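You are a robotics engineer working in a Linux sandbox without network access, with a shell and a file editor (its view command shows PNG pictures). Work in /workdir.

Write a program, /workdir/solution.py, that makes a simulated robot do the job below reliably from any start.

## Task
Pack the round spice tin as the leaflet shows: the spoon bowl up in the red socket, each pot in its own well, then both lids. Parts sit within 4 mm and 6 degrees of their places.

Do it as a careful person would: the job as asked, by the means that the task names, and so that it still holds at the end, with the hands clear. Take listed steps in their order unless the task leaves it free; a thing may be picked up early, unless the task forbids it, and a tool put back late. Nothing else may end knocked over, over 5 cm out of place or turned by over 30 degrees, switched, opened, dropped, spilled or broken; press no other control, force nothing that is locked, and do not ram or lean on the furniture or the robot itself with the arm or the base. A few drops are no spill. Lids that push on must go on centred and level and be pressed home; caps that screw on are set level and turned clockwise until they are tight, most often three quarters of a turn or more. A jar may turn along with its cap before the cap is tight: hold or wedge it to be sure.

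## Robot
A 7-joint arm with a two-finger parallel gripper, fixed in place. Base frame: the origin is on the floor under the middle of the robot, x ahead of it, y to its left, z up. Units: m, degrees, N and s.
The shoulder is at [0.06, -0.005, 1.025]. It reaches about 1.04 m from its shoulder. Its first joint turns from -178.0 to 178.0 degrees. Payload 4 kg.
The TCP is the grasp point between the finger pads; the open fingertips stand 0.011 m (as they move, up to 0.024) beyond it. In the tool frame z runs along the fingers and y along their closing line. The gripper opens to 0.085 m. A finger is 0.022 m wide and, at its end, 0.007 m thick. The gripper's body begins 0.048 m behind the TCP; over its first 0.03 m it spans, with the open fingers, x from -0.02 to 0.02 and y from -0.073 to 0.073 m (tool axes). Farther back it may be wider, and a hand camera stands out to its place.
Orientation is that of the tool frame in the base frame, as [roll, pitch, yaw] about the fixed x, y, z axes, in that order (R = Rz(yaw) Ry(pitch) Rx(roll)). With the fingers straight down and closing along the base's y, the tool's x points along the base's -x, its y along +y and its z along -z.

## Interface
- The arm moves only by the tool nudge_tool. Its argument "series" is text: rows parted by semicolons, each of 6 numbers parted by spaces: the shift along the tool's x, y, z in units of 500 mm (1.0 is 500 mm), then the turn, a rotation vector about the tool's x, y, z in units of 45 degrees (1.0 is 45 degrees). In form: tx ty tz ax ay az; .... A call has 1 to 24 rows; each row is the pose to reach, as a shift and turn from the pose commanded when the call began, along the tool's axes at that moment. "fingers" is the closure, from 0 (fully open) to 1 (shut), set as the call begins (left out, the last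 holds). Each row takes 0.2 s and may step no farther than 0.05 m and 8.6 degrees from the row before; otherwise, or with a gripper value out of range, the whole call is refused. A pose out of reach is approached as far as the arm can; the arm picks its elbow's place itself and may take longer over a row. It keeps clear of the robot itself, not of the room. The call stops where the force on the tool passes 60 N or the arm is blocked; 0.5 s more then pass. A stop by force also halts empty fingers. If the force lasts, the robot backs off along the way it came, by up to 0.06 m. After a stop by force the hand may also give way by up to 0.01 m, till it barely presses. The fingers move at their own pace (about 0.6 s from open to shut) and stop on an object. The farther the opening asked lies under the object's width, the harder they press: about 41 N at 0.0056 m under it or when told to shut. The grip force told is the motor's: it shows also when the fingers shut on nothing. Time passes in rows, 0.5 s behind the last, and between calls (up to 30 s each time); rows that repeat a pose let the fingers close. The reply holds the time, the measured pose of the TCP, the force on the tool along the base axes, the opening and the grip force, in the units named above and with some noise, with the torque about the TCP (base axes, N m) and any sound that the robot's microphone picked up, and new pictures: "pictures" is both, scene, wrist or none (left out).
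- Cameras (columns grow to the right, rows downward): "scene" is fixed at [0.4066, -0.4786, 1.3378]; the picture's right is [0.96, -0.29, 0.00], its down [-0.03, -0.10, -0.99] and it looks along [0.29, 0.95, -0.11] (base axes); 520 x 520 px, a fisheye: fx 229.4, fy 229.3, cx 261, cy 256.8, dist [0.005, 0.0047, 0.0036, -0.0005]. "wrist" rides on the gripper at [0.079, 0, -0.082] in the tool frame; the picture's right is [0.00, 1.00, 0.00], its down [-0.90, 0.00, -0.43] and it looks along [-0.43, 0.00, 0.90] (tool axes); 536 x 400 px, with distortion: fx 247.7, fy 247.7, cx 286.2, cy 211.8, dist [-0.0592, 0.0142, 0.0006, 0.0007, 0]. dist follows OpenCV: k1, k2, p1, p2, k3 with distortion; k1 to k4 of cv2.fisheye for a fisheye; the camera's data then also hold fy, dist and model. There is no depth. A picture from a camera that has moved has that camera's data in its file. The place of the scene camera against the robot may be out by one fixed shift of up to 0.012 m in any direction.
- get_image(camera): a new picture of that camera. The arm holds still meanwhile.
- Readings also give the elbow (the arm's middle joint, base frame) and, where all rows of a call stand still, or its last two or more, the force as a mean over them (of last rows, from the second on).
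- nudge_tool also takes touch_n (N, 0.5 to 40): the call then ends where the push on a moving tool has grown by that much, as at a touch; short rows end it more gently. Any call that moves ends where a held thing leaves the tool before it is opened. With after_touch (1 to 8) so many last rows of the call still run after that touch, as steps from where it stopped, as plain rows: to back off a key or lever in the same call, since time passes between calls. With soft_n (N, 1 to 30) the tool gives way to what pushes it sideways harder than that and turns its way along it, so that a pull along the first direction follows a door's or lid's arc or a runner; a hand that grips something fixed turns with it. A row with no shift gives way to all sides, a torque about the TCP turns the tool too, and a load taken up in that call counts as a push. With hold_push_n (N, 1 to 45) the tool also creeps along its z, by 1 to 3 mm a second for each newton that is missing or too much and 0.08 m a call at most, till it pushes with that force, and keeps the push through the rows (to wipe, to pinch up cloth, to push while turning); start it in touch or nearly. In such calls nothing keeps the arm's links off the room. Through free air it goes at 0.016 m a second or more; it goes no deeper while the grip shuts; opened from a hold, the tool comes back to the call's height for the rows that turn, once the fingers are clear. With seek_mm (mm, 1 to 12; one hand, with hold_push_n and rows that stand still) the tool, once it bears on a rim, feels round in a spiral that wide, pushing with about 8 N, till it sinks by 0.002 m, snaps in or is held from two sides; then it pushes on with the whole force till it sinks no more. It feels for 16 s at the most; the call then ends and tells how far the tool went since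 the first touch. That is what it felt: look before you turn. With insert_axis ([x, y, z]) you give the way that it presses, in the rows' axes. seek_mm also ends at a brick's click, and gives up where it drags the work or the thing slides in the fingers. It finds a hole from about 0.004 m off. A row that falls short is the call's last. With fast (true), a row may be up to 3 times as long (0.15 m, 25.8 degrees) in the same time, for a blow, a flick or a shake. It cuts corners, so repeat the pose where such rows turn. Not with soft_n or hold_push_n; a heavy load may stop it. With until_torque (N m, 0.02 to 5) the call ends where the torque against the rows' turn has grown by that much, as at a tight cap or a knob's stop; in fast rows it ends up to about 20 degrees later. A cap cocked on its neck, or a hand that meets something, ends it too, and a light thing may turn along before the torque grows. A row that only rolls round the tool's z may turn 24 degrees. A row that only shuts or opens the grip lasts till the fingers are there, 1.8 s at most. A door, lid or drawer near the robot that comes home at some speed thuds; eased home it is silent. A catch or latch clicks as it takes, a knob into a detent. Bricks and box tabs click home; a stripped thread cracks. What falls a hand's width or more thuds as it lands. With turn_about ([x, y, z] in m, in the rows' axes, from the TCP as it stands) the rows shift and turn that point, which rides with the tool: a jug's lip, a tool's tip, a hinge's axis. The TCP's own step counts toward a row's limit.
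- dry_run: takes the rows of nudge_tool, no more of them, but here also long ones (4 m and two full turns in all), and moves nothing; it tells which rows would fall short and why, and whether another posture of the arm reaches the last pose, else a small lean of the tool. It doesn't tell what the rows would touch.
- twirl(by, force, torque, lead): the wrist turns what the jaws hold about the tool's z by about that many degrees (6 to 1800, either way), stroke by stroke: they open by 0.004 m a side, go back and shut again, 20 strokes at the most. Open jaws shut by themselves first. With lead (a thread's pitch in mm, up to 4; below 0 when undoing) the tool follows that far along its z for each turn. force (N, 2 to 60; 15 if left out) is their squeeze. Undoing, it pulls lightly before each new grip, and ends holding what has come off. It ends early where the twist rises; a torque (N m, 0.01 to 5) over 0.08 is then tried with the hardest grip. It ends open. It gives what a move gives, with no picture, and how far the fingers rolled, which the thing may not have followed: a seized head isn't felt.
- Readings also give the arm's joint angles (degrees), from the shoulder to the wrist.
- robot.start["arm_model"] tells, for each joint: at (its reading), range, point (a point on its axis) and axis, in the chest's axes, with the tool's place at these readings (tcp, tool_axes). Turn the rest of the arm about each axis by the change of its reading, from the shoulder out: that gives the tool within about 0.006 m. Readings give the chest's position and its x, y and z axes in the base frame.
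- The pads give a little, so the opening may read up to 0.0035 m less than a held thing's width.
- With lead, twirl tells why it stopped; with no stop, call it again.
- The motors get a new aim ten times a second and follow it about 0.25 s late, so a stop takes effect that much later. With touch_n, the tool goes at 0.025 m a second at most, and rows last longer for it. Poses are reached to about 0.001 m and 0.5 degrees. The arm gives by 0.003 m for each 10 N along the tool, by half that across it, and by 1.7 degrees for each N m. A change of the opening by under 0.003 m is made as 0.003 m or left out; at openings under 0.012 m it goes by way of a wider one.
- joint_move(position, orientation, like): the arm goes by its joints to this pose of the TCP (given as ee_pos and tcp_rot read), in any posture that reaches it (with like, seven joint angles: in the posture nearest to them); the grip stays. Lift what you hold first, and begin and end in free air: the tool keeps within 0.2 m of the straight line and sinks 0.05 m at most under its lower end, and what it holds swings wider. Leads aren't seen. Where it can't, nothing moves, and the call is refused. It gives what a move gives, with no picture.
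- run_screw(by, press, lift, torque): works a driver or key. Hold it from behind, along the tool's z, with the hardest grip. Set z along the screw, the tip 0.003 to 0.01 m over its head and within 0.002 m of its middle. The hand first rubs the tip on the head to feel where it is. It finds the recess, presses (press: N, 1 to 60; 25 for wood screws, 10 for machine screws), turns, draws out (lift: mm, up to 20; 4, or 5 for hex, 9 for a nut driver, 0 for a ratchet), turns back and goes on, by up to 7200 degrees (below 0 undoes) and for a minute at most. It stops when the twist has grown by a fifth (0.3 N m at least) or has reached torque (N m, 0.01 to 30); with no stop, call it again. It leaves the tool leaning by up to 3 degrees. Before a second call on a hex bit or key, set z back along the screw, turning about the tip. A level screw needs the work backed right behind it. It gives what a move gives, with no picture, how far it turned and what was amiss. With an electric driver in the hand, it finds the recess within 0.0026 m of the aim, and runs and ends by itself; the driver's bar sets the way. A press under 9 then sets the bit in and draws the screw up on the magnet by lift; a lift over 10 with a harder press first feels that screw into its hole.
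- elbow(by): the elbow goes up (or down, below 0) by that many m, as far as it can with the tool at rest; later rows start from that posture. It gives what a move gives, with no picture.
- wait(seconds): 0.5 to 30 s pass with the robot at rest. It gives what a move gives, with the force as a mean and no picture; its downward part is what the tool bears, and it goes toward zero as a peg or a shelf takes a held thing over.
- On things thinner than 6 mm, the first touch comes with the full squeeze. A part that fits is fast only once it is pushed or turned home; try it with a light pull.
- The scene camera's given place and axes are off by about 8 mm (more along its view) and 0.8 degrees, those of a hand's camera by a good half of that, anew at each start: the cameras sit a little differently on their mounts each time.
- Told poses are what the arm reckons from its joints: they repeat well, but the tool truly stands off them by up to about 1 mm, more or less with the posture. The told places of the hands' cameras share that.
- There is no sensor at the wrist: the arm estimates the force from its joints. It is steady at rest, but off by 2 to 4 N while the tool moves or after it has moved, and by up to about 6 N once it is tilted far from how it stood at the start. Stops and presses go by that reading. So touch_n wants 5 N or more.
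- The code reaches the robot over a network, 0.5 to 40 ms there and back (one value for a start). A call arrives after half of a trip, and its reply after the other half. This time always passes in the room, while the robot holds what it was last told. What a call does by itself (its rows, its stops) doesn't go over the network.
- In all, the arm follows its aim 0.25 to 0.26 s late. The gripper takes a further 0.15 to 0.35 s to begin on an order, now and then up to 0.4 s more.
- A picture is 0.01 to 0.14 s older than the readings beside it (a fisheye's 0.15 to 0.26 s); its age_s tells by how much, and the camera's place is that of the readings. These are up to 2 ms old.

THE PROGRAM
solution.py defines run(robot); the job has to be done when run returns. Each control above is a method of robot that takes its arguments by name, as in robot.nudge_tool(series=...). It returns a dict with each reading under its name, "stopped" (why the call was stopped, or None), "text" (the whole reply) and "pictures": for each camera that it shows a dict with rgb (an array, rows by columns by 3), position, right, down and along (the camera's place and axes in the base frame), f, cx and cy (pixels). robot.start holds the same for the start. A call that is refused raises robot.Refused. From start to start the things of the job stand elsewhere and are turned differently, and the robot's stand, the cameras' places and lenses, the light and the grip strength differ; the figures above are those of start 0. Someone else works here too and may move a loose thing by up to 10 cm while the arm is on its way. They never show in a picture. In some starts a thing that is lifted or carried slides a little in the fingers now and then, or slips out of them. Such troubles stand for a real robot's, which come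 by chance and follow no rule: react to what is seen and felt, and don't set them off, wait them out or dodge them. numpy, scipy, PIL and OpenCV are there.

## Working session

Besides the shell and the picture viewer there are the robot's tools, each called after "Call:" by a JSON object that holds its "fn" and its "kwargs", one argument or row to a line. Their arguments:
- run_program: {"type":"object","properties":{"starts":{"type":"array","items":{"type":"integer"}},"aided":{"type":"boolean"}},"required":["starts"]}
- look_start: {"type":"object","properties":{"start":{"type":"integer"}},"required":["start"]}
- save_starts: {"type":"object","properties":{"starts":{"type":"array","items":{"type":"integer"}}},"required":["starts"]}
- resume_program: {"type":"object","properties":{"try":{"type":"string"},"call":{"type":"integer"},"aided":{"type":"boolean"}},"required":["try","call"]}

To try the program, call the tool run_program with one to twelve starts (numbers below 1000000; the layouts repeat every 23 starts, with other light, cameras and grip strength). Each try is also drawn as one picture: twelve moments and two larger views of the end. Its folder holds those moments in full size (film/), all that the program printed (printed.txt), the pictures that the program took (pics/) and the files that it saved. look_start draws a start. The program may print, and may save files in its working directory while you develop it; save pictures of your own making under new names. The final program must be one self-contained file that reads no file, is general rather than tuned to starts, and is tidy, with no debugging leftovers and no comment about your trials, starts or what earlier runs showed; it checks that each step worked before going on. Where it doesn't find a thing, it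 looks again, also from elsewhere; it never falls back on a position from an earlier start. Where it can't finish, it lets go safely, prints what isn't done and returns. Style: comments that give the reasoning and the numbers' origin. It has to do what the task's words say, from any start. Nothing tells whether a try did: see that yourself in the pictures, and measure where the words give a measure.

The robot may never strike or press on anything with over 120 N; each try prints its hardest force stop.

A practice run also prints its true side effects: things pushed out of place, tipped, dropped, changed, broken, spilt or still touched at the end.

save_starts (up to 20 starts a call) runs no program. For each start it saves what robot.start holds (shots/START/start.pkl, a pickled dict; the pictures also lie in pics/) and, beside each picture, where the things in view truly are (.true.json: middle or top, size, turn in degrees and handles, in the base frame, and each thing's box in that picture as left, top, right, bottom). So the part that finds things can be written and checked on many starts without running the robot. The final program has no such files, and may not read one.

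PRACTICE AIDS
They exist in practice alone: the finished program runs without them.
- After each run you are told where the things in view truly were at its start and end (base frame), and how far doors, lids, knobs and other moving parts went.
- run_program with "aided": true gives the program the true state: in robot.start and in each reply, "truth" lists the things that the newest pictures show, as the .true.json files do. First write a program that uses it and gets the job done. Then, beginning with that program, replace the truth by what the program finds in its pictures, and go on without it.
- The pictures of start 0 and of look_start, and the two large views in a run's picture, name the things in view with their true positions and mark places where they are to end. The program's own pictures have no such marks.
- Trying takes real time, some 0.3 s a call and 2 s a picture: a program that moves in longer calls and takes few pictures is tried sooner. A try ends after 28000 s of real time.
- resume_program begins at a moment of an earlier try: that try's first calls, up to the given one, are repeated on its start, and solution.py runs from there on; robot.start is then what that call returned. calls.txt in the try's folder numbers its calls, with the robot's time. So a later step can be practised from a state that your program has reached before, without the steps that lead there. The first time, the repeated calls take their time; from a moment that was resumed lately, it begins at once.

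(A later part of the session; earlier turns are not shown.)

```bash
cd /workdir && cat mk.sh && cat src/a_base.py src/b_vision.py
```

```text
#!/bin/sh
cd /workdir; cat src/[a-f]_*.py > core.py
if [ "$1" = final ]; then cp core.py solution.py; else cat core.py src/z_debug.py > solution.py; fi
python -c "import solution"; wc -l core.py
"""Packs the round spice tin as its leaflet shows: the spoon, the seven pots, then both lids.

All seeing is done with the hand camera. It first calibrates its own mount; things are then found
by fitting their known outlines to the pictures' edges, and pots are told apart by colour. Each part
is looked at before the grasp, in the hand and in its place, and is lowered by touch. A step that
fails is repeated from a new look.

Lengths are in m and angles in degrees. The parts' sizes were measured in calibrated close-ups.
"""
import copy
import itertools
from collections import namedtuple

import cv2
import numpy as np
from scipy.optimize import least_squares, linear_sum_assignment
from scipy.spatial.transform import Rotation

UP = np.array([0.0, 0.0, 1.0])


class Trouble(Exception):
    """A step did not work out."""


# ---------------------------------------------------------------------------------------- geometry

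def wrap(angle):
    return (angle + 180) % 360 - 180


def unit(angle):
    """Level unit vector(s) at that angle from x."""
    a = np.radians(angle)
    return np.stack([np.cos(a), np.sin(a), np.zeros_like(a)], -1)


def bearing(v):
    return np.degrees(np.arctan2(v[1], v[0]))


def level(v):
    """Length of the level part."""
    return np.linalg.norm(np.asarray(v)[..., :2], axis=-1)


def turn(axes, angles):
    return Rotation.from_euler(axes, angles, degrees=True).as_matrix()


def rotvec(matrix):
    return Rotation.from_matrix(matrix).as_rotvec(degrees=True)


def spin(vector):
    return Rotation.from_rotvec(vector, degrees=True).as_matrix()


class Pose(namedtuple('Pose', 'at axes')):
    """A point and three axes (the matrix's columns)."""

    def __call__(self, points):
        return self.at + np.asarray(points) @ self.axes.T

    def __matmul__(self, other):
        return Pose(self(other.at), self.axes @ other.axes)

    def inverse(self):
        return Pose(-self.axes.T @ self.at, self.axes.T)

    def shifted(self, by):
        return Pose(self.at + by, self.axes)

    def at_height(self, z):
        return Pose(np.r_[self.at[:2], z], self.axes)

    @property
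    def tilt(self):
        return np.degrees(np.arccos(np.clip(self.axes[2, 2], -1, 1)))


def upright(at, yaw=0.0):
    return Pose(np.array(at, float), turn('z', yaw))


# ----------------------------------------------------------------------------------- the arm's build

SHOULDER = np.array([0.06, -0.005, 1.025])
UPPER_ARM, FOREARM, WRIST_TO_TCP = 0.4208, 0.3143, 0.3095       # from the robot's arm model
CAMERA = np.array([0.077, 0.0, -0.082])                         # in the tool frame; for aiming only
CAMERA_TILT = 25.4                                              # toward the fingers
OPEN = 0.085


def attitude(side, lean):
    """Tool axes with the camera toward `side` and the fingers tipped that way by `lean`."""
    return turn('z', side) @ turn('y', -lean) @ np.diag([1.0, -1.0, -1.0])


def heading(tool):
    """The `side` of a tool pose, read from its closing line."""
    return bearing(tool.axes[:, 1]) + 90


def azimuth(point):
    return bearing(point - SHOULDER)


def twist(tool):
    """The heading against the arm's plane, which is about the last joint's angle."""
    return wrap(heading(tool) - azimuth(tool.at))


def reachable(tool, spare=0.015):
    """Whether the arm gets there, elbow up, not quite stretched and with the wrist bent under 110."""
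    wrist = tool.at - WRIST_TO_TCP * tool.axes[:, 2] - SHOULDER
    far = np.linalg.norm(wrist)
    if not 0.25 < far < UPPER_ARM + FOREARM - spare:
        return False
    out = wrist / far
    up = (UP - out * out[2]) / level(out)
    along = (UPPER_ARM ** 2 - FOREARM ** 2 + far ** 2) / (2 * far)
    forearm = wrist - along * out - np.sqrt(UPPER_ARM ** 2 - along ** 2) * up
    return forearm @ tool.axes[:, 2] / FOREARM > np.cos(np.radians(110))


def fingertip(gap):
    """How far the tips stand beyond the TCP: 11 mm when open, more as their 57 mm links swing in."""
    return 0.011 + np.sqrt(0.0571 ** 2 - (0.0376 - (OPEN - gap) / 2) ** 2) - 0.0437


def finger_pieces(gap):
    """The fingers at this opening as convex pieces, each as its corners in the tool frame."""
    y, z = gap / 2, fingertip(gap)
    pieces = [(0.0110, [(y, z), (y + 0.007, z), (y + 0.009, z - 0.038), (y, z - 0.038)]),
              (0.0140, [(y + 0.008, z - 0.030), (y + 0.031, z - 0.046), (y + 0.031, z - 0.056),
                        (y + 0.003, z - 0.050)]),
              (0.0195, [(y + 0.002, z - 0.040), (y + 0.015, z - 0.040), (0.024, -0.078), (0.006, -0.078)]),
              (0.0140, [(y + 0.018, z - 0.047), (y + 0.031, z - 0.047), (0.073, -0.072), (0.04, -0.09)])]
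    return [np.array([(x, sign * py, pz) for py, pz in profile for x in (-half, half)])
            for half, profile in pieces for sign in (1, -1)]


def hand_points(gap):
    """Points all over the fingers, the wrist and the camera, for keeping clear of things."""
    fingers = [np.linspace(c, np.roll(c, 2, 0), 8).reshape(-1, 3) for c in finger_pieces(gap)]
    wrist = [0.045 * unit(np.arange(0.0, 360, 20)) + z * UP for z in np.arange(-0.075, -0.3, -0.02)]
    camera = CAMERA + list(itertools.product((-0.02, 0, 0.02), (-0.03, 0, 0.03), (-0.03, -0.01, 0.01)))
    return np.concatenate(fingers + wrist + [camera])


# ------------------------------------------------------------------------------------------ seeing

BOARD_COLOUR = np.array([0.33, 0.44, 0.57])      # as parts of the white pot's red, green and blue


def edge_field(image, seen):
    """Per pixel: the edge's direction as a doubled-angle vector, about 1 long at a clean edge; and `seen`.

    Each edge is weighed against its surroundings and the picture's own grain, so that the faint
    outline of the clear lid counts like a glaring one, whatever the light.
    """
    image = cv2.GaussianBlur(image.astype(np.float32), (0, 0), 0.9)
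    gx, gy = np.atleast_3d(cv2.Scharr(image, -1, 1, 0), cv2.Scharr(image, -1, 0, 1))
    xx, yy, xy = (gx * gx).sum(2), (gy * gy).sum(2), (gx * gy).sum(2)
    power = xx + yy
    grain = np.percentile(power[seen], 30) if seen.any() else 1.0
    weight = seen / (0.5 * power + 1.5 * cv2.GaussianBlur(power, (0, 0), 2.5) + 6 * grain + 1e-3)
    return np.dstack([(xx - yy) * weight, 2 * xy * weight, seen]).astype(np.float32)


def tool_pose(reply):
    return Pose(np.array(reply['ee_pos']), turn('xyz', reply['tcp_rot']))


class View:
    """A picture of the hand camera. `mount` is the camera's true pose as seen from its told one."""

    def __init__(self, reply, mount, white=None):
        pic = reply['pictures']['wrist']
        self.image = np.ascontiguousarray(pic['rgb'], np.uint8)
        self.lens = np.array([[pic['f'], 0, pic['cx']], [0, pic.get('fy', pic['f']), pic['cy']], [0, 0, 1.0]])
        self.dist = np.array(pic.get('dist', np.zeros(5)), float)
        u, _, vt = np.linalg.svd(np.c_[pic['right'], pic['down'], pic['along']])    # the axes come rounded
        self.camera = Pose(np.array(pic['position']), u @ vt) @ mount
        self.tool = tool_pose(reply)
        self.fields = {}
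        self.seen = np.zeros(self.image.shape[:2], bool)
        self.seen[4:-4, 4:-4] = True
        for corners in finger_pieces(reply['finger_gap']):
            self.seen &= ~self.covered(self.tool(corners))
        self.white = self.find_white(white)

    def covered(self, points):
        """The pixels within the hull of these points, and 2 more all round."""
        cover = np.zeros(self.seen.shape, np.uint8)
        cv2.fillConvexPoly(cover, cv2.convexHull(np.round(self.project(points)).astype(np.int32)), 1)
        return cv2.dilate(cover, np.ones((5, 5), np.uint8)) > 0

    def find_white(self, known):
        """What white looks like in this light, judged by the board: the bluest thing about."""
        pixels = (cv2.blur(self.image, (5, 5))[self.seen] + 1.0) / BOARD_COLOUR
        blue = np.log(pixels[:, 2] / pixels[:, 0])
        if known is None:       # a look over the table, of which the board fills a tenth
            return np.median(pixels[blue > np.percentile(blue, 94) - 0.12], 0)
        board = np.abs(blue - np.log(known[2] / known[0])) < 0.08        # only the exposure changes
        return known * (np.median(pixels[board, 1]) / known[1] if board.mean() > 0.05 else 1)

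    def variant(self, image=None, seen=None):
        other = copy.copy(self)
        other.image = self.image if image is None else image
        other.seen = self.seen if seen is None else self.seen & seen
        other.fields = {}
        return other

    def brass(self):
        """The picture as green less blue, in which the spoon stands out of the grey tin and red socket."""
        return self.variant(image=(self.image @ ([0, 100, -100] / self.white)).astype(np.float32))

    def project(self, points):
        q = (points - self.camera.at) @ self.camera.axes
        z = np.maximum(q[..., 2], 0.005)
        x, y = q[..., 0] / z, q[..., 1] / z
        r2 = np.minimum(x * x + y * y, 4.0)     # the lens model holds only inside the picture
        k1, k2, p1, p2, k3 = self.dist
        g = 1 + r2 * (k1 + r2 * (k2 + r2 * k3))
        u = x * g + 2 * p1 * x * y + p2 * (r2 + 2 * x * x)
        v = y * g + 2 * p2 * x * y + p1 * (r2 + 2 * y * y)
        return np.stack([u * self.lens[0, 0] + self.lens[0, 2], v * self.lens[1, 1] + self.lens[1, 2]], -1)

    def rays(self, pixels):
        """Unit rays through these pixels, in the camera's axes."""
        flat = cv2.undistortPointsIter(np.asarray(pixels, float).reshape(-1, 1, 2), self.lens, self.dist,
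                                       None, None, (cv2.TERM_CRITERIA_COUNT, 20, 0))[:, 0]
        rays = np.c_[flat, np.ones(len(flat))]
        return rays / np.linalg.norm(rays, axis=1, keepdims=True)

    def sample(self, points):
        """The picture's values at a two-dimensional array of points, and which of those are seen."""
        pixels = self.project(points).astype(np.float32)
        return (cv2.remap(self.image, pixels, None, cv2.INTER_LINEAR),
                cv2.remap(self.seen.astype(np.uint8), pixels, None, cv2.INTER_NEAREST) > 0)

    def field(self, blur):
        if blur not in self.fields:
            self.fields[blur] = (cv2.GaussianBlur(self.field(0), (0, 0), blur) if blur
                                 else edge_field(self.image, self.seen))
        return self.fields[blur]


def calibrate(views):
    """How the camera truly sits on its mount, which is told only to about 10 mm and 1 degree.

    With the right mount, the rays to a speck of the room from any two arm poses meet. Also gives
    the number of ray pairs that then meet within half a pixel.
    """
    sift = cv2.SIFT_create(nfeatures=1500, contrastThreshold=0.015)
    specks = []
    for view in views:
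        grey = cv2.cvtColor(view.image, cv2.COLOR_RGB2GRAY)
        grey = cv2.convertScaleAbs(grey, alpha=200 / max(np.percentile(grey, 98), 1))
        keys, marks = sift.detectAndCompute(grey, view.seen.astype(np.uint8))
        if len(keys) > 10:
            # OpenCV's SIFT doubles the picture first, which shifts its points by a quarter pixel.
            specks.append((view.camera, view.rays(np.array([k.pt for k in keys]) - 0.25), marks))
    pairs = []
    for (one, rays, marks), (other, other_rays, other_marks) in itertools.combinations(specks, 2):
        match = np.array([(m.queryIdx, m.trainIdx) for m, n in cv2.BFMatcher().knnMatch(marks, other_marks, k=2)
                          if m.distance < 0.65 * n.distance])
        if len(match) >= 8 and np.linalg.norm(one.at - other.at) > 0.03:
            pairs.append((one, rays[match[:, 0]], other, other_rays[match[:, 1]]))

    def misses(x):
        mount = Pose(x[:3] / 1000, spin(x[3:] / 10))     # mm and tenths of a degree
        out = [x / 100]                                  # keeps a poorly shown figure near zero
        for one, rays, other, other_rays in pairs:
            one, other = one @ mount, other @ mount
            a, b = rays @ one.axes.T, other_rays @ other.axes.T
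            na, nb = np.cross(other.at - one.at, a), np.cross(other.at - one.at, b)
            out.append(views[0].lens[0, 0] * (na * b).sum(1) / np.sqrt((na ** 2 + nb ** 2).sum(1)))
        return np.concatenate(out)

    x = np.zeros(6)
    for pixels in (3, 1, 0.4):
        x = least_squares(misses, x, loss='cauchy', f_scale=pixels).x
    return Pose(x[:3] / 1000, spin(x[3:] / 10)), int((np.abs(misses(x)[6:]) < 0.5).sum())


# An outline is a list of pieces. A piece takes the eye's place in the thing's own frame and gives
# points on the edges seen from there, with their directions.

def ring(radius, z, drop=0.0, count=48, centre=(0.0, 0.0)):
    """A circle about the thing's z; on the side facing the eye it shows `drop` lower (a cylinder)."""
    normals = unit(np.arange(count) * 360.0 / count)
    points = np.r_[centre[:2], z] + radius * normals

    def piece(eye):
        facing = ((eye - points) * normals).sum(1) > 0
        return points - np.outer(facing * drop, UP), np.cross(UP, normals)
    return piece


def line(start, end, count):
    points, way = np.linspace(start, end, count), np.subtract(end, start)
    return lambda eye: (points, np.tile(way / np.linalg.norm(way), (count, 1)))


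def trace(outline, eye):
    return [np.concatenate(part) for part in zip(*(piece(eye) for piece in outline))]


def support(views, outline, pose, changes=np.zeros((1, 6)), blur=0):
    """How well the pictures' edges follow the outline: 0 by chance, 0.5 to 0.8 for the real thing.

    One figure for each change of the pose (a shift and a turn, in the pose's own axes).
    """
    places, axes = pose(changes[:, :3])[:, None], (pose.axes @ spin(changes[:, 3:])).transpose(0, 2, 1)
    total = seen = size = 0
    for view in views:
        points, ways = trace(outline, pose.inverse()(view.camera.at))
        points = places + points @ axes
        pixels = view.project(points)
        du, dv = np.moveaxis(view.project(points + 1e-4 * ways @ axes) - pixels, -1, 0)
        field = cv2.remap(view.field(blur), pixels.astype(np.float32), None, cv2.INTER_LINEAR)
        along = (field[..., 0] * (dv * dv - du * du) - field[..., 1] * 2 * du * dv) / (du * du + dv * dv + 1e-12)
        total, seen, size = total + along.sum(1), seen + field[..., 2].sum(1), size + points.shape[1]
    # A pose gains nothing by hiding: at least a quarter of the outline counts as seen.
    return total / np.maximum(seen, size / 4)


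def fit(views, outline, pose, shift, turning=(0, 0, 0), blurs=(2, 2, 1, 1, 1, 0, 0, 0, 0)):
    """The pose near this one that the edges support best, and that support.

    `shift` and `turning` tell how far off it may be along and about its own axes. Poses are drawn
    round it; the best tenth is kept and drawn round again, on ever sharper edges.
    """
    rng = np.random.default_rng(0)
    scale = np.r_[np.broadcast_to(shift, 3), turning]
    mean, cover = np.zeros(6), np.eye(6)
    for blur in blurs:
        draws = rng.multivariate_normal(mean, cover, 240)
        best = draws[np.argsort(-support(views, outline, pose, draws * scale, blur))[:24]]
        cover = 0.75 * (best - mean).T @ (best - mean) / len(best) + 0.1 * cover
        mean = best.mean(0)
    pose = pose @ Pose((mean * scale)[:3], spin((mean * scale)[3:]))
    return pose, float(support(views, outline, pose)[0])


def scan(views, outline, z, area, count, turns=(np.eye(3),)):
    """The `count` likeliest poses of a flat outline at height z; `area` is two opposite corners."""
    step = 0.0015
    shapes = [[part @ axes.T for part in trace(outline, axes.T @ UP)] for axes in turns]
    half = int(max(level(points).max() for points, _ in shapes) / step) + 2
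    xs, ys = (np.arange(low - half * step, high + half * step, step) for low, high in zip(*area))
    grid = np.stack(np.meshgrid(xs, ys, [z], indexing='ij'), -1)[:, :, 0]
    field = cv2.GaussianBlur(sum(edge_field(*view.sample(grid)) for view in views), (0, 0), 0.8)
    scores = []
    for points, ways in shapes:
        kernel = np.zeros((2 * half + 1, 2 * half + 1, 3), np.float32)
        cells = np.round(points[:, :2] / step).astype(int) + half
        np.add.at(kernel, tuple(cells.T), np.c_[ways[:, 0] ** 2 - ways[:, 1] ** 2,
                                                -2 * ways[:, 0] * ways[:, 1], np.ones(len(ways))])
        a, b, seen = (cv2.filter2D(field[..., k], -1, kernel[..., k]) for k in range(3))
        scores.append(((a + b) / np.maximum(seen, len(points) * max(0.6, len(views) / 4)))[half:-half, half:-half])
    best = np.max(scores, 0)
    peaks = np.argwhere((best == cv2.dilate(best, np.ones((13, 13), np.uint8))) & (best > 0.1))
    peaks = peaks[np.argsort(-best[tuple(peaks.T)])[:count]]
    return [Pose(grid[i + half, j + half], turns[np.argmax([s[i, j] for s in scores])]) for i, j in peaks]


def colour(views, points):
    """Red less green and green less blue, as parts of the three's sum; and that sum's logarithm.

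    Taken from the darker half of the samples, since the lamp's glare can whiten most of a lid.
    """
    samples = np.concatenate([values[seen] / view.white for view in views for values, seen in [view.sample(points[None])]])
    if len(samples) < len(points) / 4:
        return np.full(3, 9.0)
    r, g, b = np.median(samples[np.argsort(samples.sum(1))[:len(samples) // 2 + 1]], 0) + 0.02
    return np.array([(r - g) / (r + g + b), (g - b) / (r + g + b), np.log(r + g + b)])
```

```bash
cd /workdir && cat src/c_things.py src/d_scene.py
```

```text
# -------------------------------------------------------------------------------------- the things

BOARD_HEIGHT = 0.789        # a first guess only: the height of the tin's rim settles it
BOARD_THICKNESS = 0.009
WORK_AREA = (0.40, -0.55), (0.95, 0.85)      # the part of the table that the arm can serve

# The leaflet's steps in order, and each pot's well: its angle from the red socket, anticlockwise
# from above (None: the middle one).
WELLS = {'red': 150, 'yellow': -150, 'white': None, 'brown': 90, 'green': -90, 'orange': 30, 'black': -30}
STEPS = ['spoon', *WELLS, 'clear lid', 'steel lid']

# As `colour` gives them.
COLOURS = {'red': (0.37, 0.03, 0.2), 'yellow': (0.11, 0.26, 0.55), 'white': (-0.01, 0.0, 1.1),
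           'brown': (0.10, 0.08, 0.1), 'green': (-0.10, 0.18, 0.35), 'orange': (0.28, 0.15, 0.45),
           'black': (0.0, -0.02, -0.3), 'rest': (0.08, 0.11, 0.35)}

# The tin's frame: the origin in the middle of its rim, x toward the socket.
TIN_HEIGHT = 0.0857
TIN_FLOOR = 0.004 - TIN_HEIGHT
SOCKET_MOUTH = np.array([0.078, 0.0, 0.029 - TIN_HEIGHT])
RIM = [ring(0.0928, 0, count=64), ring(0.096, 0, count=64)]
SOCKET = [ring(0.0073, SOCKET_MOUTH[2], count=24, centre=SOCKET_MOUTH)]


def well(name):
    return np.zeros(3) if WELLS[name] is None else 0.061 * unit(WELLS[name])


def tin_inside(packed):
    """The edges that tell how the tin is turned: its empty wells and the lids of the packed pots."""
    return [ring(0.0248, TIN_FLOOR + POT.foot, 0.0058, 32, well(name)) if name in packed
            else ring(0.030, TIN_FLOOR + 0.0105, 0, 32, well(name)) for name in WELLS if WELLS[name] is not None]


def spoon_bowl(eye):
    c, s, _ = unit(np.arange(-60.0, 241, 12.5)).T
    ways = np.c_[0 * c, -0.008 * s, 0.011 * c]
    return np.c_[0 * c - 0.0015, 0.008 * c, 0.011 * s], ways / np.linalg.norm(ways, axis=1, keepdims=True)


def spoon_handle(length, count):
    """The handle's flanks down to `length` under the bowl's middle; it widens from 4.4 to 6.6 mm."""
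    depth = np.linspace(0.013, length, count)

    def piece(eye):
        across = np.cross(UP, eye) / level(eye)
        half = np.hypot(np.interp(depth, (0.012, 0.047), (0.0022, 0.0033)) * across[1], 0.0017 * across[0])
        middle, flank = np.outer(-depth, UP), np.outer(half, across)
        return np.r_[middle + flank, middle - flank], np.tile(UP, (2 * count, 1))
    return piece


# outline: what shows of it as it stands; held: what shows of it in the hand; foot: how far its
# origin lies over its underside; knob: how far over its origin the knob begins; width: the knob's;
# radius: its own; seat: its origin's height over the tin's rim when in place; entry: how far over
# that it begins to go in; slack: how far short of its seat it may be let go, to drop in by itself.
Kind = namedtuple('Kind', 'outline held foot knob width radius seat entry slack')

POT_TOP = [ring(0.0248, 0, 0.0058), ring(0.0072, 0.016, 0.016, 16)]         # origin: middle of its lid
POT = Kind(POT_TOP, POT_TOP + [ring(0.0245, -0.0345)], foot=0.0383, knob=0.0, width=0.0148, radius=0.0255,
           seat=TIN_FLOOR + 0.0383, entry=0.012, slack=0.005)
CLEAR_TOP = [ring(0.0922, 0, 0.002, 64), ring(0.008, 0.013, 0, 24)]
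CLEAR_LID = Kind(CLEAR_TOP, CLEAR_TOP, foot=0.002, knob=0.001, width=0.016, radius=0.092,
                 seat=0.066 - TIN_HEIGHT, entry=0.022, slack=0.004)
STEEL_TOP = [ring(0.097, 0, 0.002, 64), ring(0.0875, 0, 0, 32), ring(0.012, 0.0235, 0.019, 24)]
STEEL_LID = Kind(STEEL_TOP, STEEL_TOP, foot=0.0105, knob=0.0055, width=0.0237, radius=0.097,
                 seat=0.0885 - TIN_HEIGHT, entry=0.008, slack=0.006)
# The spoon's origin is the middle of its bowl, with x toward the back of the bowl. It has no
# knob, so it is held by the bowl's edges, with the fingertips 4 mm under their widest place.
SPOON = Kind([spoon_bowl, spoon_handle(0.025, 8)],
             [spoon_bowl, spoon_handle(0.045, 14), line((0.0012, -0.002, -0.047), (0.0012, 0.002, -0.047), 10)],
             foot=0.047, knob=-0.006, width=0.016, radius=0.009, seat=TIN_FLOOR + 0.047, entry=0.025, slack=0.008)
KINDS = {'spoon': SPOON, **{name: POT for name in WELLS}, 'clear lid': CLEAR_LID, 'steel lid': STEEL_LID}

# The spoon's rest is a 40 mm square block, 22 mm high; the spoon's tip stands 4 mm over its foot.
REST_HEIGHT = 0.022
REST = [line(0.02 * unit(a) + 0.018 * unit(a + 90), 0.02 * unit(a) - 0.018 * unit(a + 90), 12)
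        for a in (0.0, 90.0, 180.0, 270.0)]

# The leaflet is an A3 sheet that leans back by 29 degrees; the origin is the middle of its foot.
LEAFLET_HALF = 0.211
LEAFLET_SLOPE = turn('y', 29) @ UP
LEAFLET = [line((0, -0.2, 0), (0, 0.2, 0), 16)] + [
    line((0, y, 0) + 0.01 * LEAFLET_SLOPE, (0, y, 0) + 0.2 * LEAFLET_SLOPE, 16) for y in (-LEAFLET_HALF, LEAFLET_HALF)]

FACE = np.concatenate([r * unit(np.arange(0.0, 360, 15)) for r in (0.012, 0.016, 0.019)])   # beside a knob


def colour_miss(measured, name):
    """How far a colour lies from the named thing's, in units of the scatter between pictures.

    Glare and shade pale a colour by up to 40 % but leave its hue.
    """
    hue, bright = np.array(COLOURS[name][:2]), COLOURS[name][2]
    strength = np.clip(measured[:2] @ hue / (hue @ hue), 0.6, 1.25)
    return float(np.hypot(np.linalg.norm(measured[:2] - strength * hue) / 0.02, (measured[2] - bright) / 0.3))


def grip_pose(kind, side, lean):
    """The tool that holds a thing, in the thing's frame.

    The knob passes through the pads' ends, and their lowest corner stays 2 mm over the lid.
    """
    axes, a = attitude(side, lean), np.radians(lean)
    middle = (kind.knob + 0.002 + 0.011 * abs(np.sin(a)) + 0.012 * np.cos(a)) * UP
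    if kind is SPOON:       # off the pads' middle, which keeps the knuckles 4 mm farther from the tin's wall
        middle = middle + 0.004 * unit(side)
    return Pose(middle - (fingertip(kind.width) - 0.012) * axes[:, 2], axes)


def square(centre, half):
    return centre[:2] - half, centre[:2] + half


class Scene:
    """Where things are, as last seen, and which hand poses that allows."""

    def __init__(self):
        self.board = BOARD_HEIGHT
        self.tin = self.leaflet = self.rest = None
        self.poses = {}         # the spoon, pots and lids, wherever they are
        self.homes = {}         # where each was last taken from while standing on its own
        self.packed = []

    # ------------------------------------------------------------------------------- finding things

    def find_tin(self, views, area):
        """Searches for the rim; the tin's turn stays as it was."""
        found = [fit(views, RIM, pose, (0.002, 0.002, 0.003))
                 for pose in scan(views, RIM, self.board + TIN_HEIGHT, area, 2)]
        pose, score = max(found, key=lambda f: f[1], default=(None, 0))
        if score < 0.4:
            return False
        self.tin = Pose(pose.at, self.tin.axes if self.tin else np.eye(3))
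        return True

    def follow_tin(self, view, height=0.001):
        """Refines the tin's place; False if it is no longer there."""
        pose, score = fit([view], RIM, self.tin, (0.001, 0.001, height), blurs=(1, 1, 0, 0, 0, 0))
        if score < 0.45 or level(pose.at - self.tin.at) > 0.004:
            return False
        self.tin = pose.at_height(self.tin.at[2])
        return True

    def orient_tin(self, view):
        """The wells give the tin's turn but for sixths of a circle; the red socket settles those."""
        inside = tin_inside(self.packed)
        turns = np.outer(np.arange(-30, 30, 1.5), (0, 0, 0, 0, 0, 1))
        tin = self.tin @ upright((0, 0, 0), turns[np.argmax(support([view], inside, self.tin, turns, 1)), 5])
        if not self.packed:
            sixths = [tin @ upright((0, 0, 0), 60 * k) for k in range(6)]
            red = np.array([colour([view], pose(SOCKET_MOUTH + 0.3 * FACE))[0] for pose in sixths])
            red[red > 1] = 0        # hidden
            if red.max() < np.sort(red)[-2] + 0.05:
                return False
            tin = sixths[np.argmax(red)]
        turned, score = fit([view], inside, tin, 0.0005, (0, 0, 1), blurs=(1, 0, 0, 0, 0))
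        self.tin = Pose(self.tin.at, turned.axes)
        return score > 0.2

    def find_leaflet(self, views):
        """It stands behind the tin, along the board; the hand has to keep off it."""
        foot = upright((0, 0, self.board - BOARD_THICKNESS))
        places = np.array([(x, y, 0, 0, 0, 0) for x in np.arange(0.6, 0.95, 0.005) for y in np.arange(-0.4, 0.8, 0.007)])
        scores = np.concatenate([support(views, LEAFLET, foot, part, 2) for part in np.array_split(places, 8)])
        self.leaflet = fit(views, LEAFLET, foot.shifted(places[np.argmax(scores), :3]), (0.003, 0.003, 0), (0, 0, 1))[0]

    def stands(self, pose, foot):
        """Whether a thing with its origin there stands on the table, the board or something flat."""
        return -BOARD_THICKNESS - 0.006 < pose.at[2] - foot - self.board < 0.008

    def candidates(self, views, kind, area, count):
        """Standing things of that kind, with their support."""
        z = self.board + kind.foot - (BOARD_THICKNESS / 2 if kind is POT else 0)
        found = [fit(views, kind.outline, pose, (0.002, 0.002, 0.004))
                 for pose in scan(views, kind.outline[:1], z, area, count)]
        return [(pose, score) for pose, score in found if score > 0.27 and self.stands(pose, kind.foot)]

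    def find_pots(self, views, area):
        """Gives each colour to one of the pots in sight, so that all fit best."""
        found = self.candidates(views, POT, area, 14)
        found = [f for k, f in enumerate(found) if all(level(f[0].at - g[0].at) > 0.03 for g in found[:k])]
        shades = [colour(views, pose(FACE)) for pose, _ in found]
        # Leaving a colour out costs 4 scatters; a poor outline costs up to 3.
        cost = np.array([[colour_miss(shade, name) + 10 * max(0.57 - score, 0) for shade, (_, score) in zip(shades, found)]
                         + [4.5] * len(WELLS) for name in WELLS])
        return {name: found[k][0] for name, k in zip(WELLS, linear_sum_assignment(cost)[1]) if k < len(found)}

    def find_lid(self, views, name, area):
        """Plates and saucers are round too, so the knob has to show as well."""
        kind = KINDS[name]
        found = [(pose, score + support(views, kind.outline[-1:], pose)[0])
                 for pose, score in self.candidates(views, kind, area, 3)]
        pose, score = max(found, key=lambda f: f[1], default=(None, 0))
        return {name: pose} if score > 0.75 else {}

    def find_spoon(self, views, area):
        """From above the spoon is a mere sliver, so it is looked for in its wooden rest."""
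        found = [fit(views, REST, pose, 0.002, (0, 0, 4)) for pose in
                 scan(views, REST, self.board + REST_HEIGHT, area, 4, [turn('z', a) for a in range(-40, 50, 10)])]
        found = [(pose, score) for pose, score in found if score > 0.4 and self.stands(pose, REST_HEIGHT)
                 and colour_miss(colour(views, pose(0.85 * FACE)), 'rest') < 2.5]
        if not found:
            return {}
        self.rest = max(found, key=lambda f: f[1])[0]
        return {'spoon': self.rest.shifted((0.004 + SPOON.foot - REST_HEIGHT) * UP)}

    def find(self, views, name, area):
        """Searches the area for that thing; notes it and any other pots that turn up."""
        found = (self.find_pots(views, area) if name in WELLS else
                 self.find_spoon(views, area) if name == 'spoon' else self.find_lid(views, name, area))
        self.poses.update({other: pose for other, pose in found.items() if other not in self.packed})
        return name in found

    def confirm(self, views, name):
        """Refines a thing's pose from close by; False if the newest view doesn't show it there."""
        kind, known = KINDS[name], self.poses[name]
        if kind is SPOON:
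            pose, _ = fit(views, kind.outline, known, (0.0015, 0.0015, 0), (0, 0, 8))
        else:
            pose, _ = fit(views, kind.outline, known, (0.001, 0.001, 0.002))
        if support(views[-1:], kind.outline, pose)[0] < 0.38 or level(pose.at - known.at) > 0.005:
            return False
        self.poses[name] = pose
        return True

    def goal(self, name):
        """The thing's place in the tin; the spoon's hollow faces the wall, as on the leaflet."""
        at = SOCKET_MOUTH * (1, 0, 0) if name == 'spoon' else well(name) if name in WELLS else np.zeros(3)
        return self.tin @ upright(at + KINDS[name].seat * UP, 180)

    # ------------------------------------------------------------------------------ choosing poses

    def off_leaflet(self, points):
        q = self.leaflet.inverse()(points)
        front = q @ np.cross(LEAFLET_SLOPE, (0, 1, 0))
        return np.hypot(np.maximum(front, 0), np.maximum(np.abs(q[:, 1]) - LEAFLET_HALF, 0)).min()

    def room(self, tool, hand, name):
        """How far the hand's points stay from everything but the named thing."""
        points = tool(hand)

        def off(centre, inner, outer, top):
            r = level(points - centre)
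            return np.hypot(np.maximum(np.maximum(inner - r, r - outer), 0), np.maximum(points[:, 2] - top, 0)).min()

        rim = self.tin.at
        if level(tool.at - rim) < 0.096:        # inside there is a ledge, 22 mm down, for the clear lid
            gaps = [off(rim, 0.0928, 0.13, rim[2]), off(rim, 0.089, 0.13, rim[2] - 0.022)]
        else:
            gaps = [off(rim, 0, 0.096, rim[2])]
        for other, pose in self.poses.items():
            if other != name:
                kind = KINDS[other]
                gaps += [off(pose.at, 0, kind.radius, pose.at[2] + kind.knob),
                         off(pose.at, 0, kind.width / 2, pose.at[2] + kind.knob + 0.02)]
        return min(*gaps, self.off_leaflet(points))

    def aloft(self, tool, name=None, grip=None):
        """That pose raised until the hand and what it holds pass well over the tin's rim."""
        hanging = tool.at[2] - tool(hand_points(0.02))[:, 2].min()
        if name:
            hanging = max(hanging, tool.at[2] - (tool @ grip.inverse()).at[2] + KINDS[name].foot)
        return tool.at_height(max(tool.at[2], self.tin.at[2] + hanging + 0.022))

    def strain(self, tool, hand, name, grip):
        """A cost for working in that pose: infinite if it can't be done, else higher when tight."""
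        if abs(twist(tool)) > 170 or not reachable(tool) or not reachable(self.aloft(tool, name, grip)):
            return np.inf
        room = self.room(tool, hand, name)
        return np.inf if room < 0.002 else 2000 * max(0.008 - room, 0) + abs(twist(tool)) / 15

    def plan_placing(self, name, grip, goal, sides=None):
        """The cheapest tool pose that puts the held thing at the goal, and its cost."""
        if sides is None:
            # Round things may go in at any turn. The spoon's tip shows only from the tin's middle.
            sides = bearing(goal.axes[:, 0]) + (np.array([0, 6, -6, 12, -12]) if name == 'spoon' else np.arange(0, 360, 15))
        hand = hand_points(KINDS[name].width + 0.009)
        tools = [goal @ upright((0, 0, 0), side - heading(goal @ grip)) @ grip for side in sides]
        costs = [self.strain(tool, hand, name, grip) + (k if name == 'spoon' else 0) for k, tool in enumerate(tools)]
        return tools[int(np.argmin(costs))], min(costs)

    def plan_grasp(self, name):
        """The grip and opening that suit both the thing's present place and its goal.

        A thing stays upright only if the hand leans the same at both, and far places need a lean.
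        """
        kind, pose = KINDS[name], self.poses[name]
        ahead = azimuth(pose.at) - bearing(pose.axes[:, 0])
        sides = (0, 180) if kind is SPOON else ahead + np.arange(0, 360, 15)
        best = np.inf, None, None
        for lean in range(-20, 50, 5):
            # Only a leaning camera sees the tin past the steel lid's edge.
            wanted = abs(lean - (25 if kind is STEEL_LID else 0)) + 10 * (lean < 0)
            wanted += self.plan_placing(name, grip_pose(kind, 0, lean), self.goal(name))[1]
            for spare in (0.022, 0.012):
                hand = hand_points(kind.width + spare)
                for side in sides if wanted < best[0] else ():
                    grip = grip_pose(kind, side, lean)
                    cost = wanted + self.strain(pose @ grip, hand, name, grip) + 8 * (spare < 0.02)
                    cost += 40 * (kind is SPOON and side == 180)
                    if cost < best[0]:
                        best = cost, grip, kind.width + spare
        if best[1] is None:
            raise Trouble('there is no room or reach for the hand')
        return best[1:]
```

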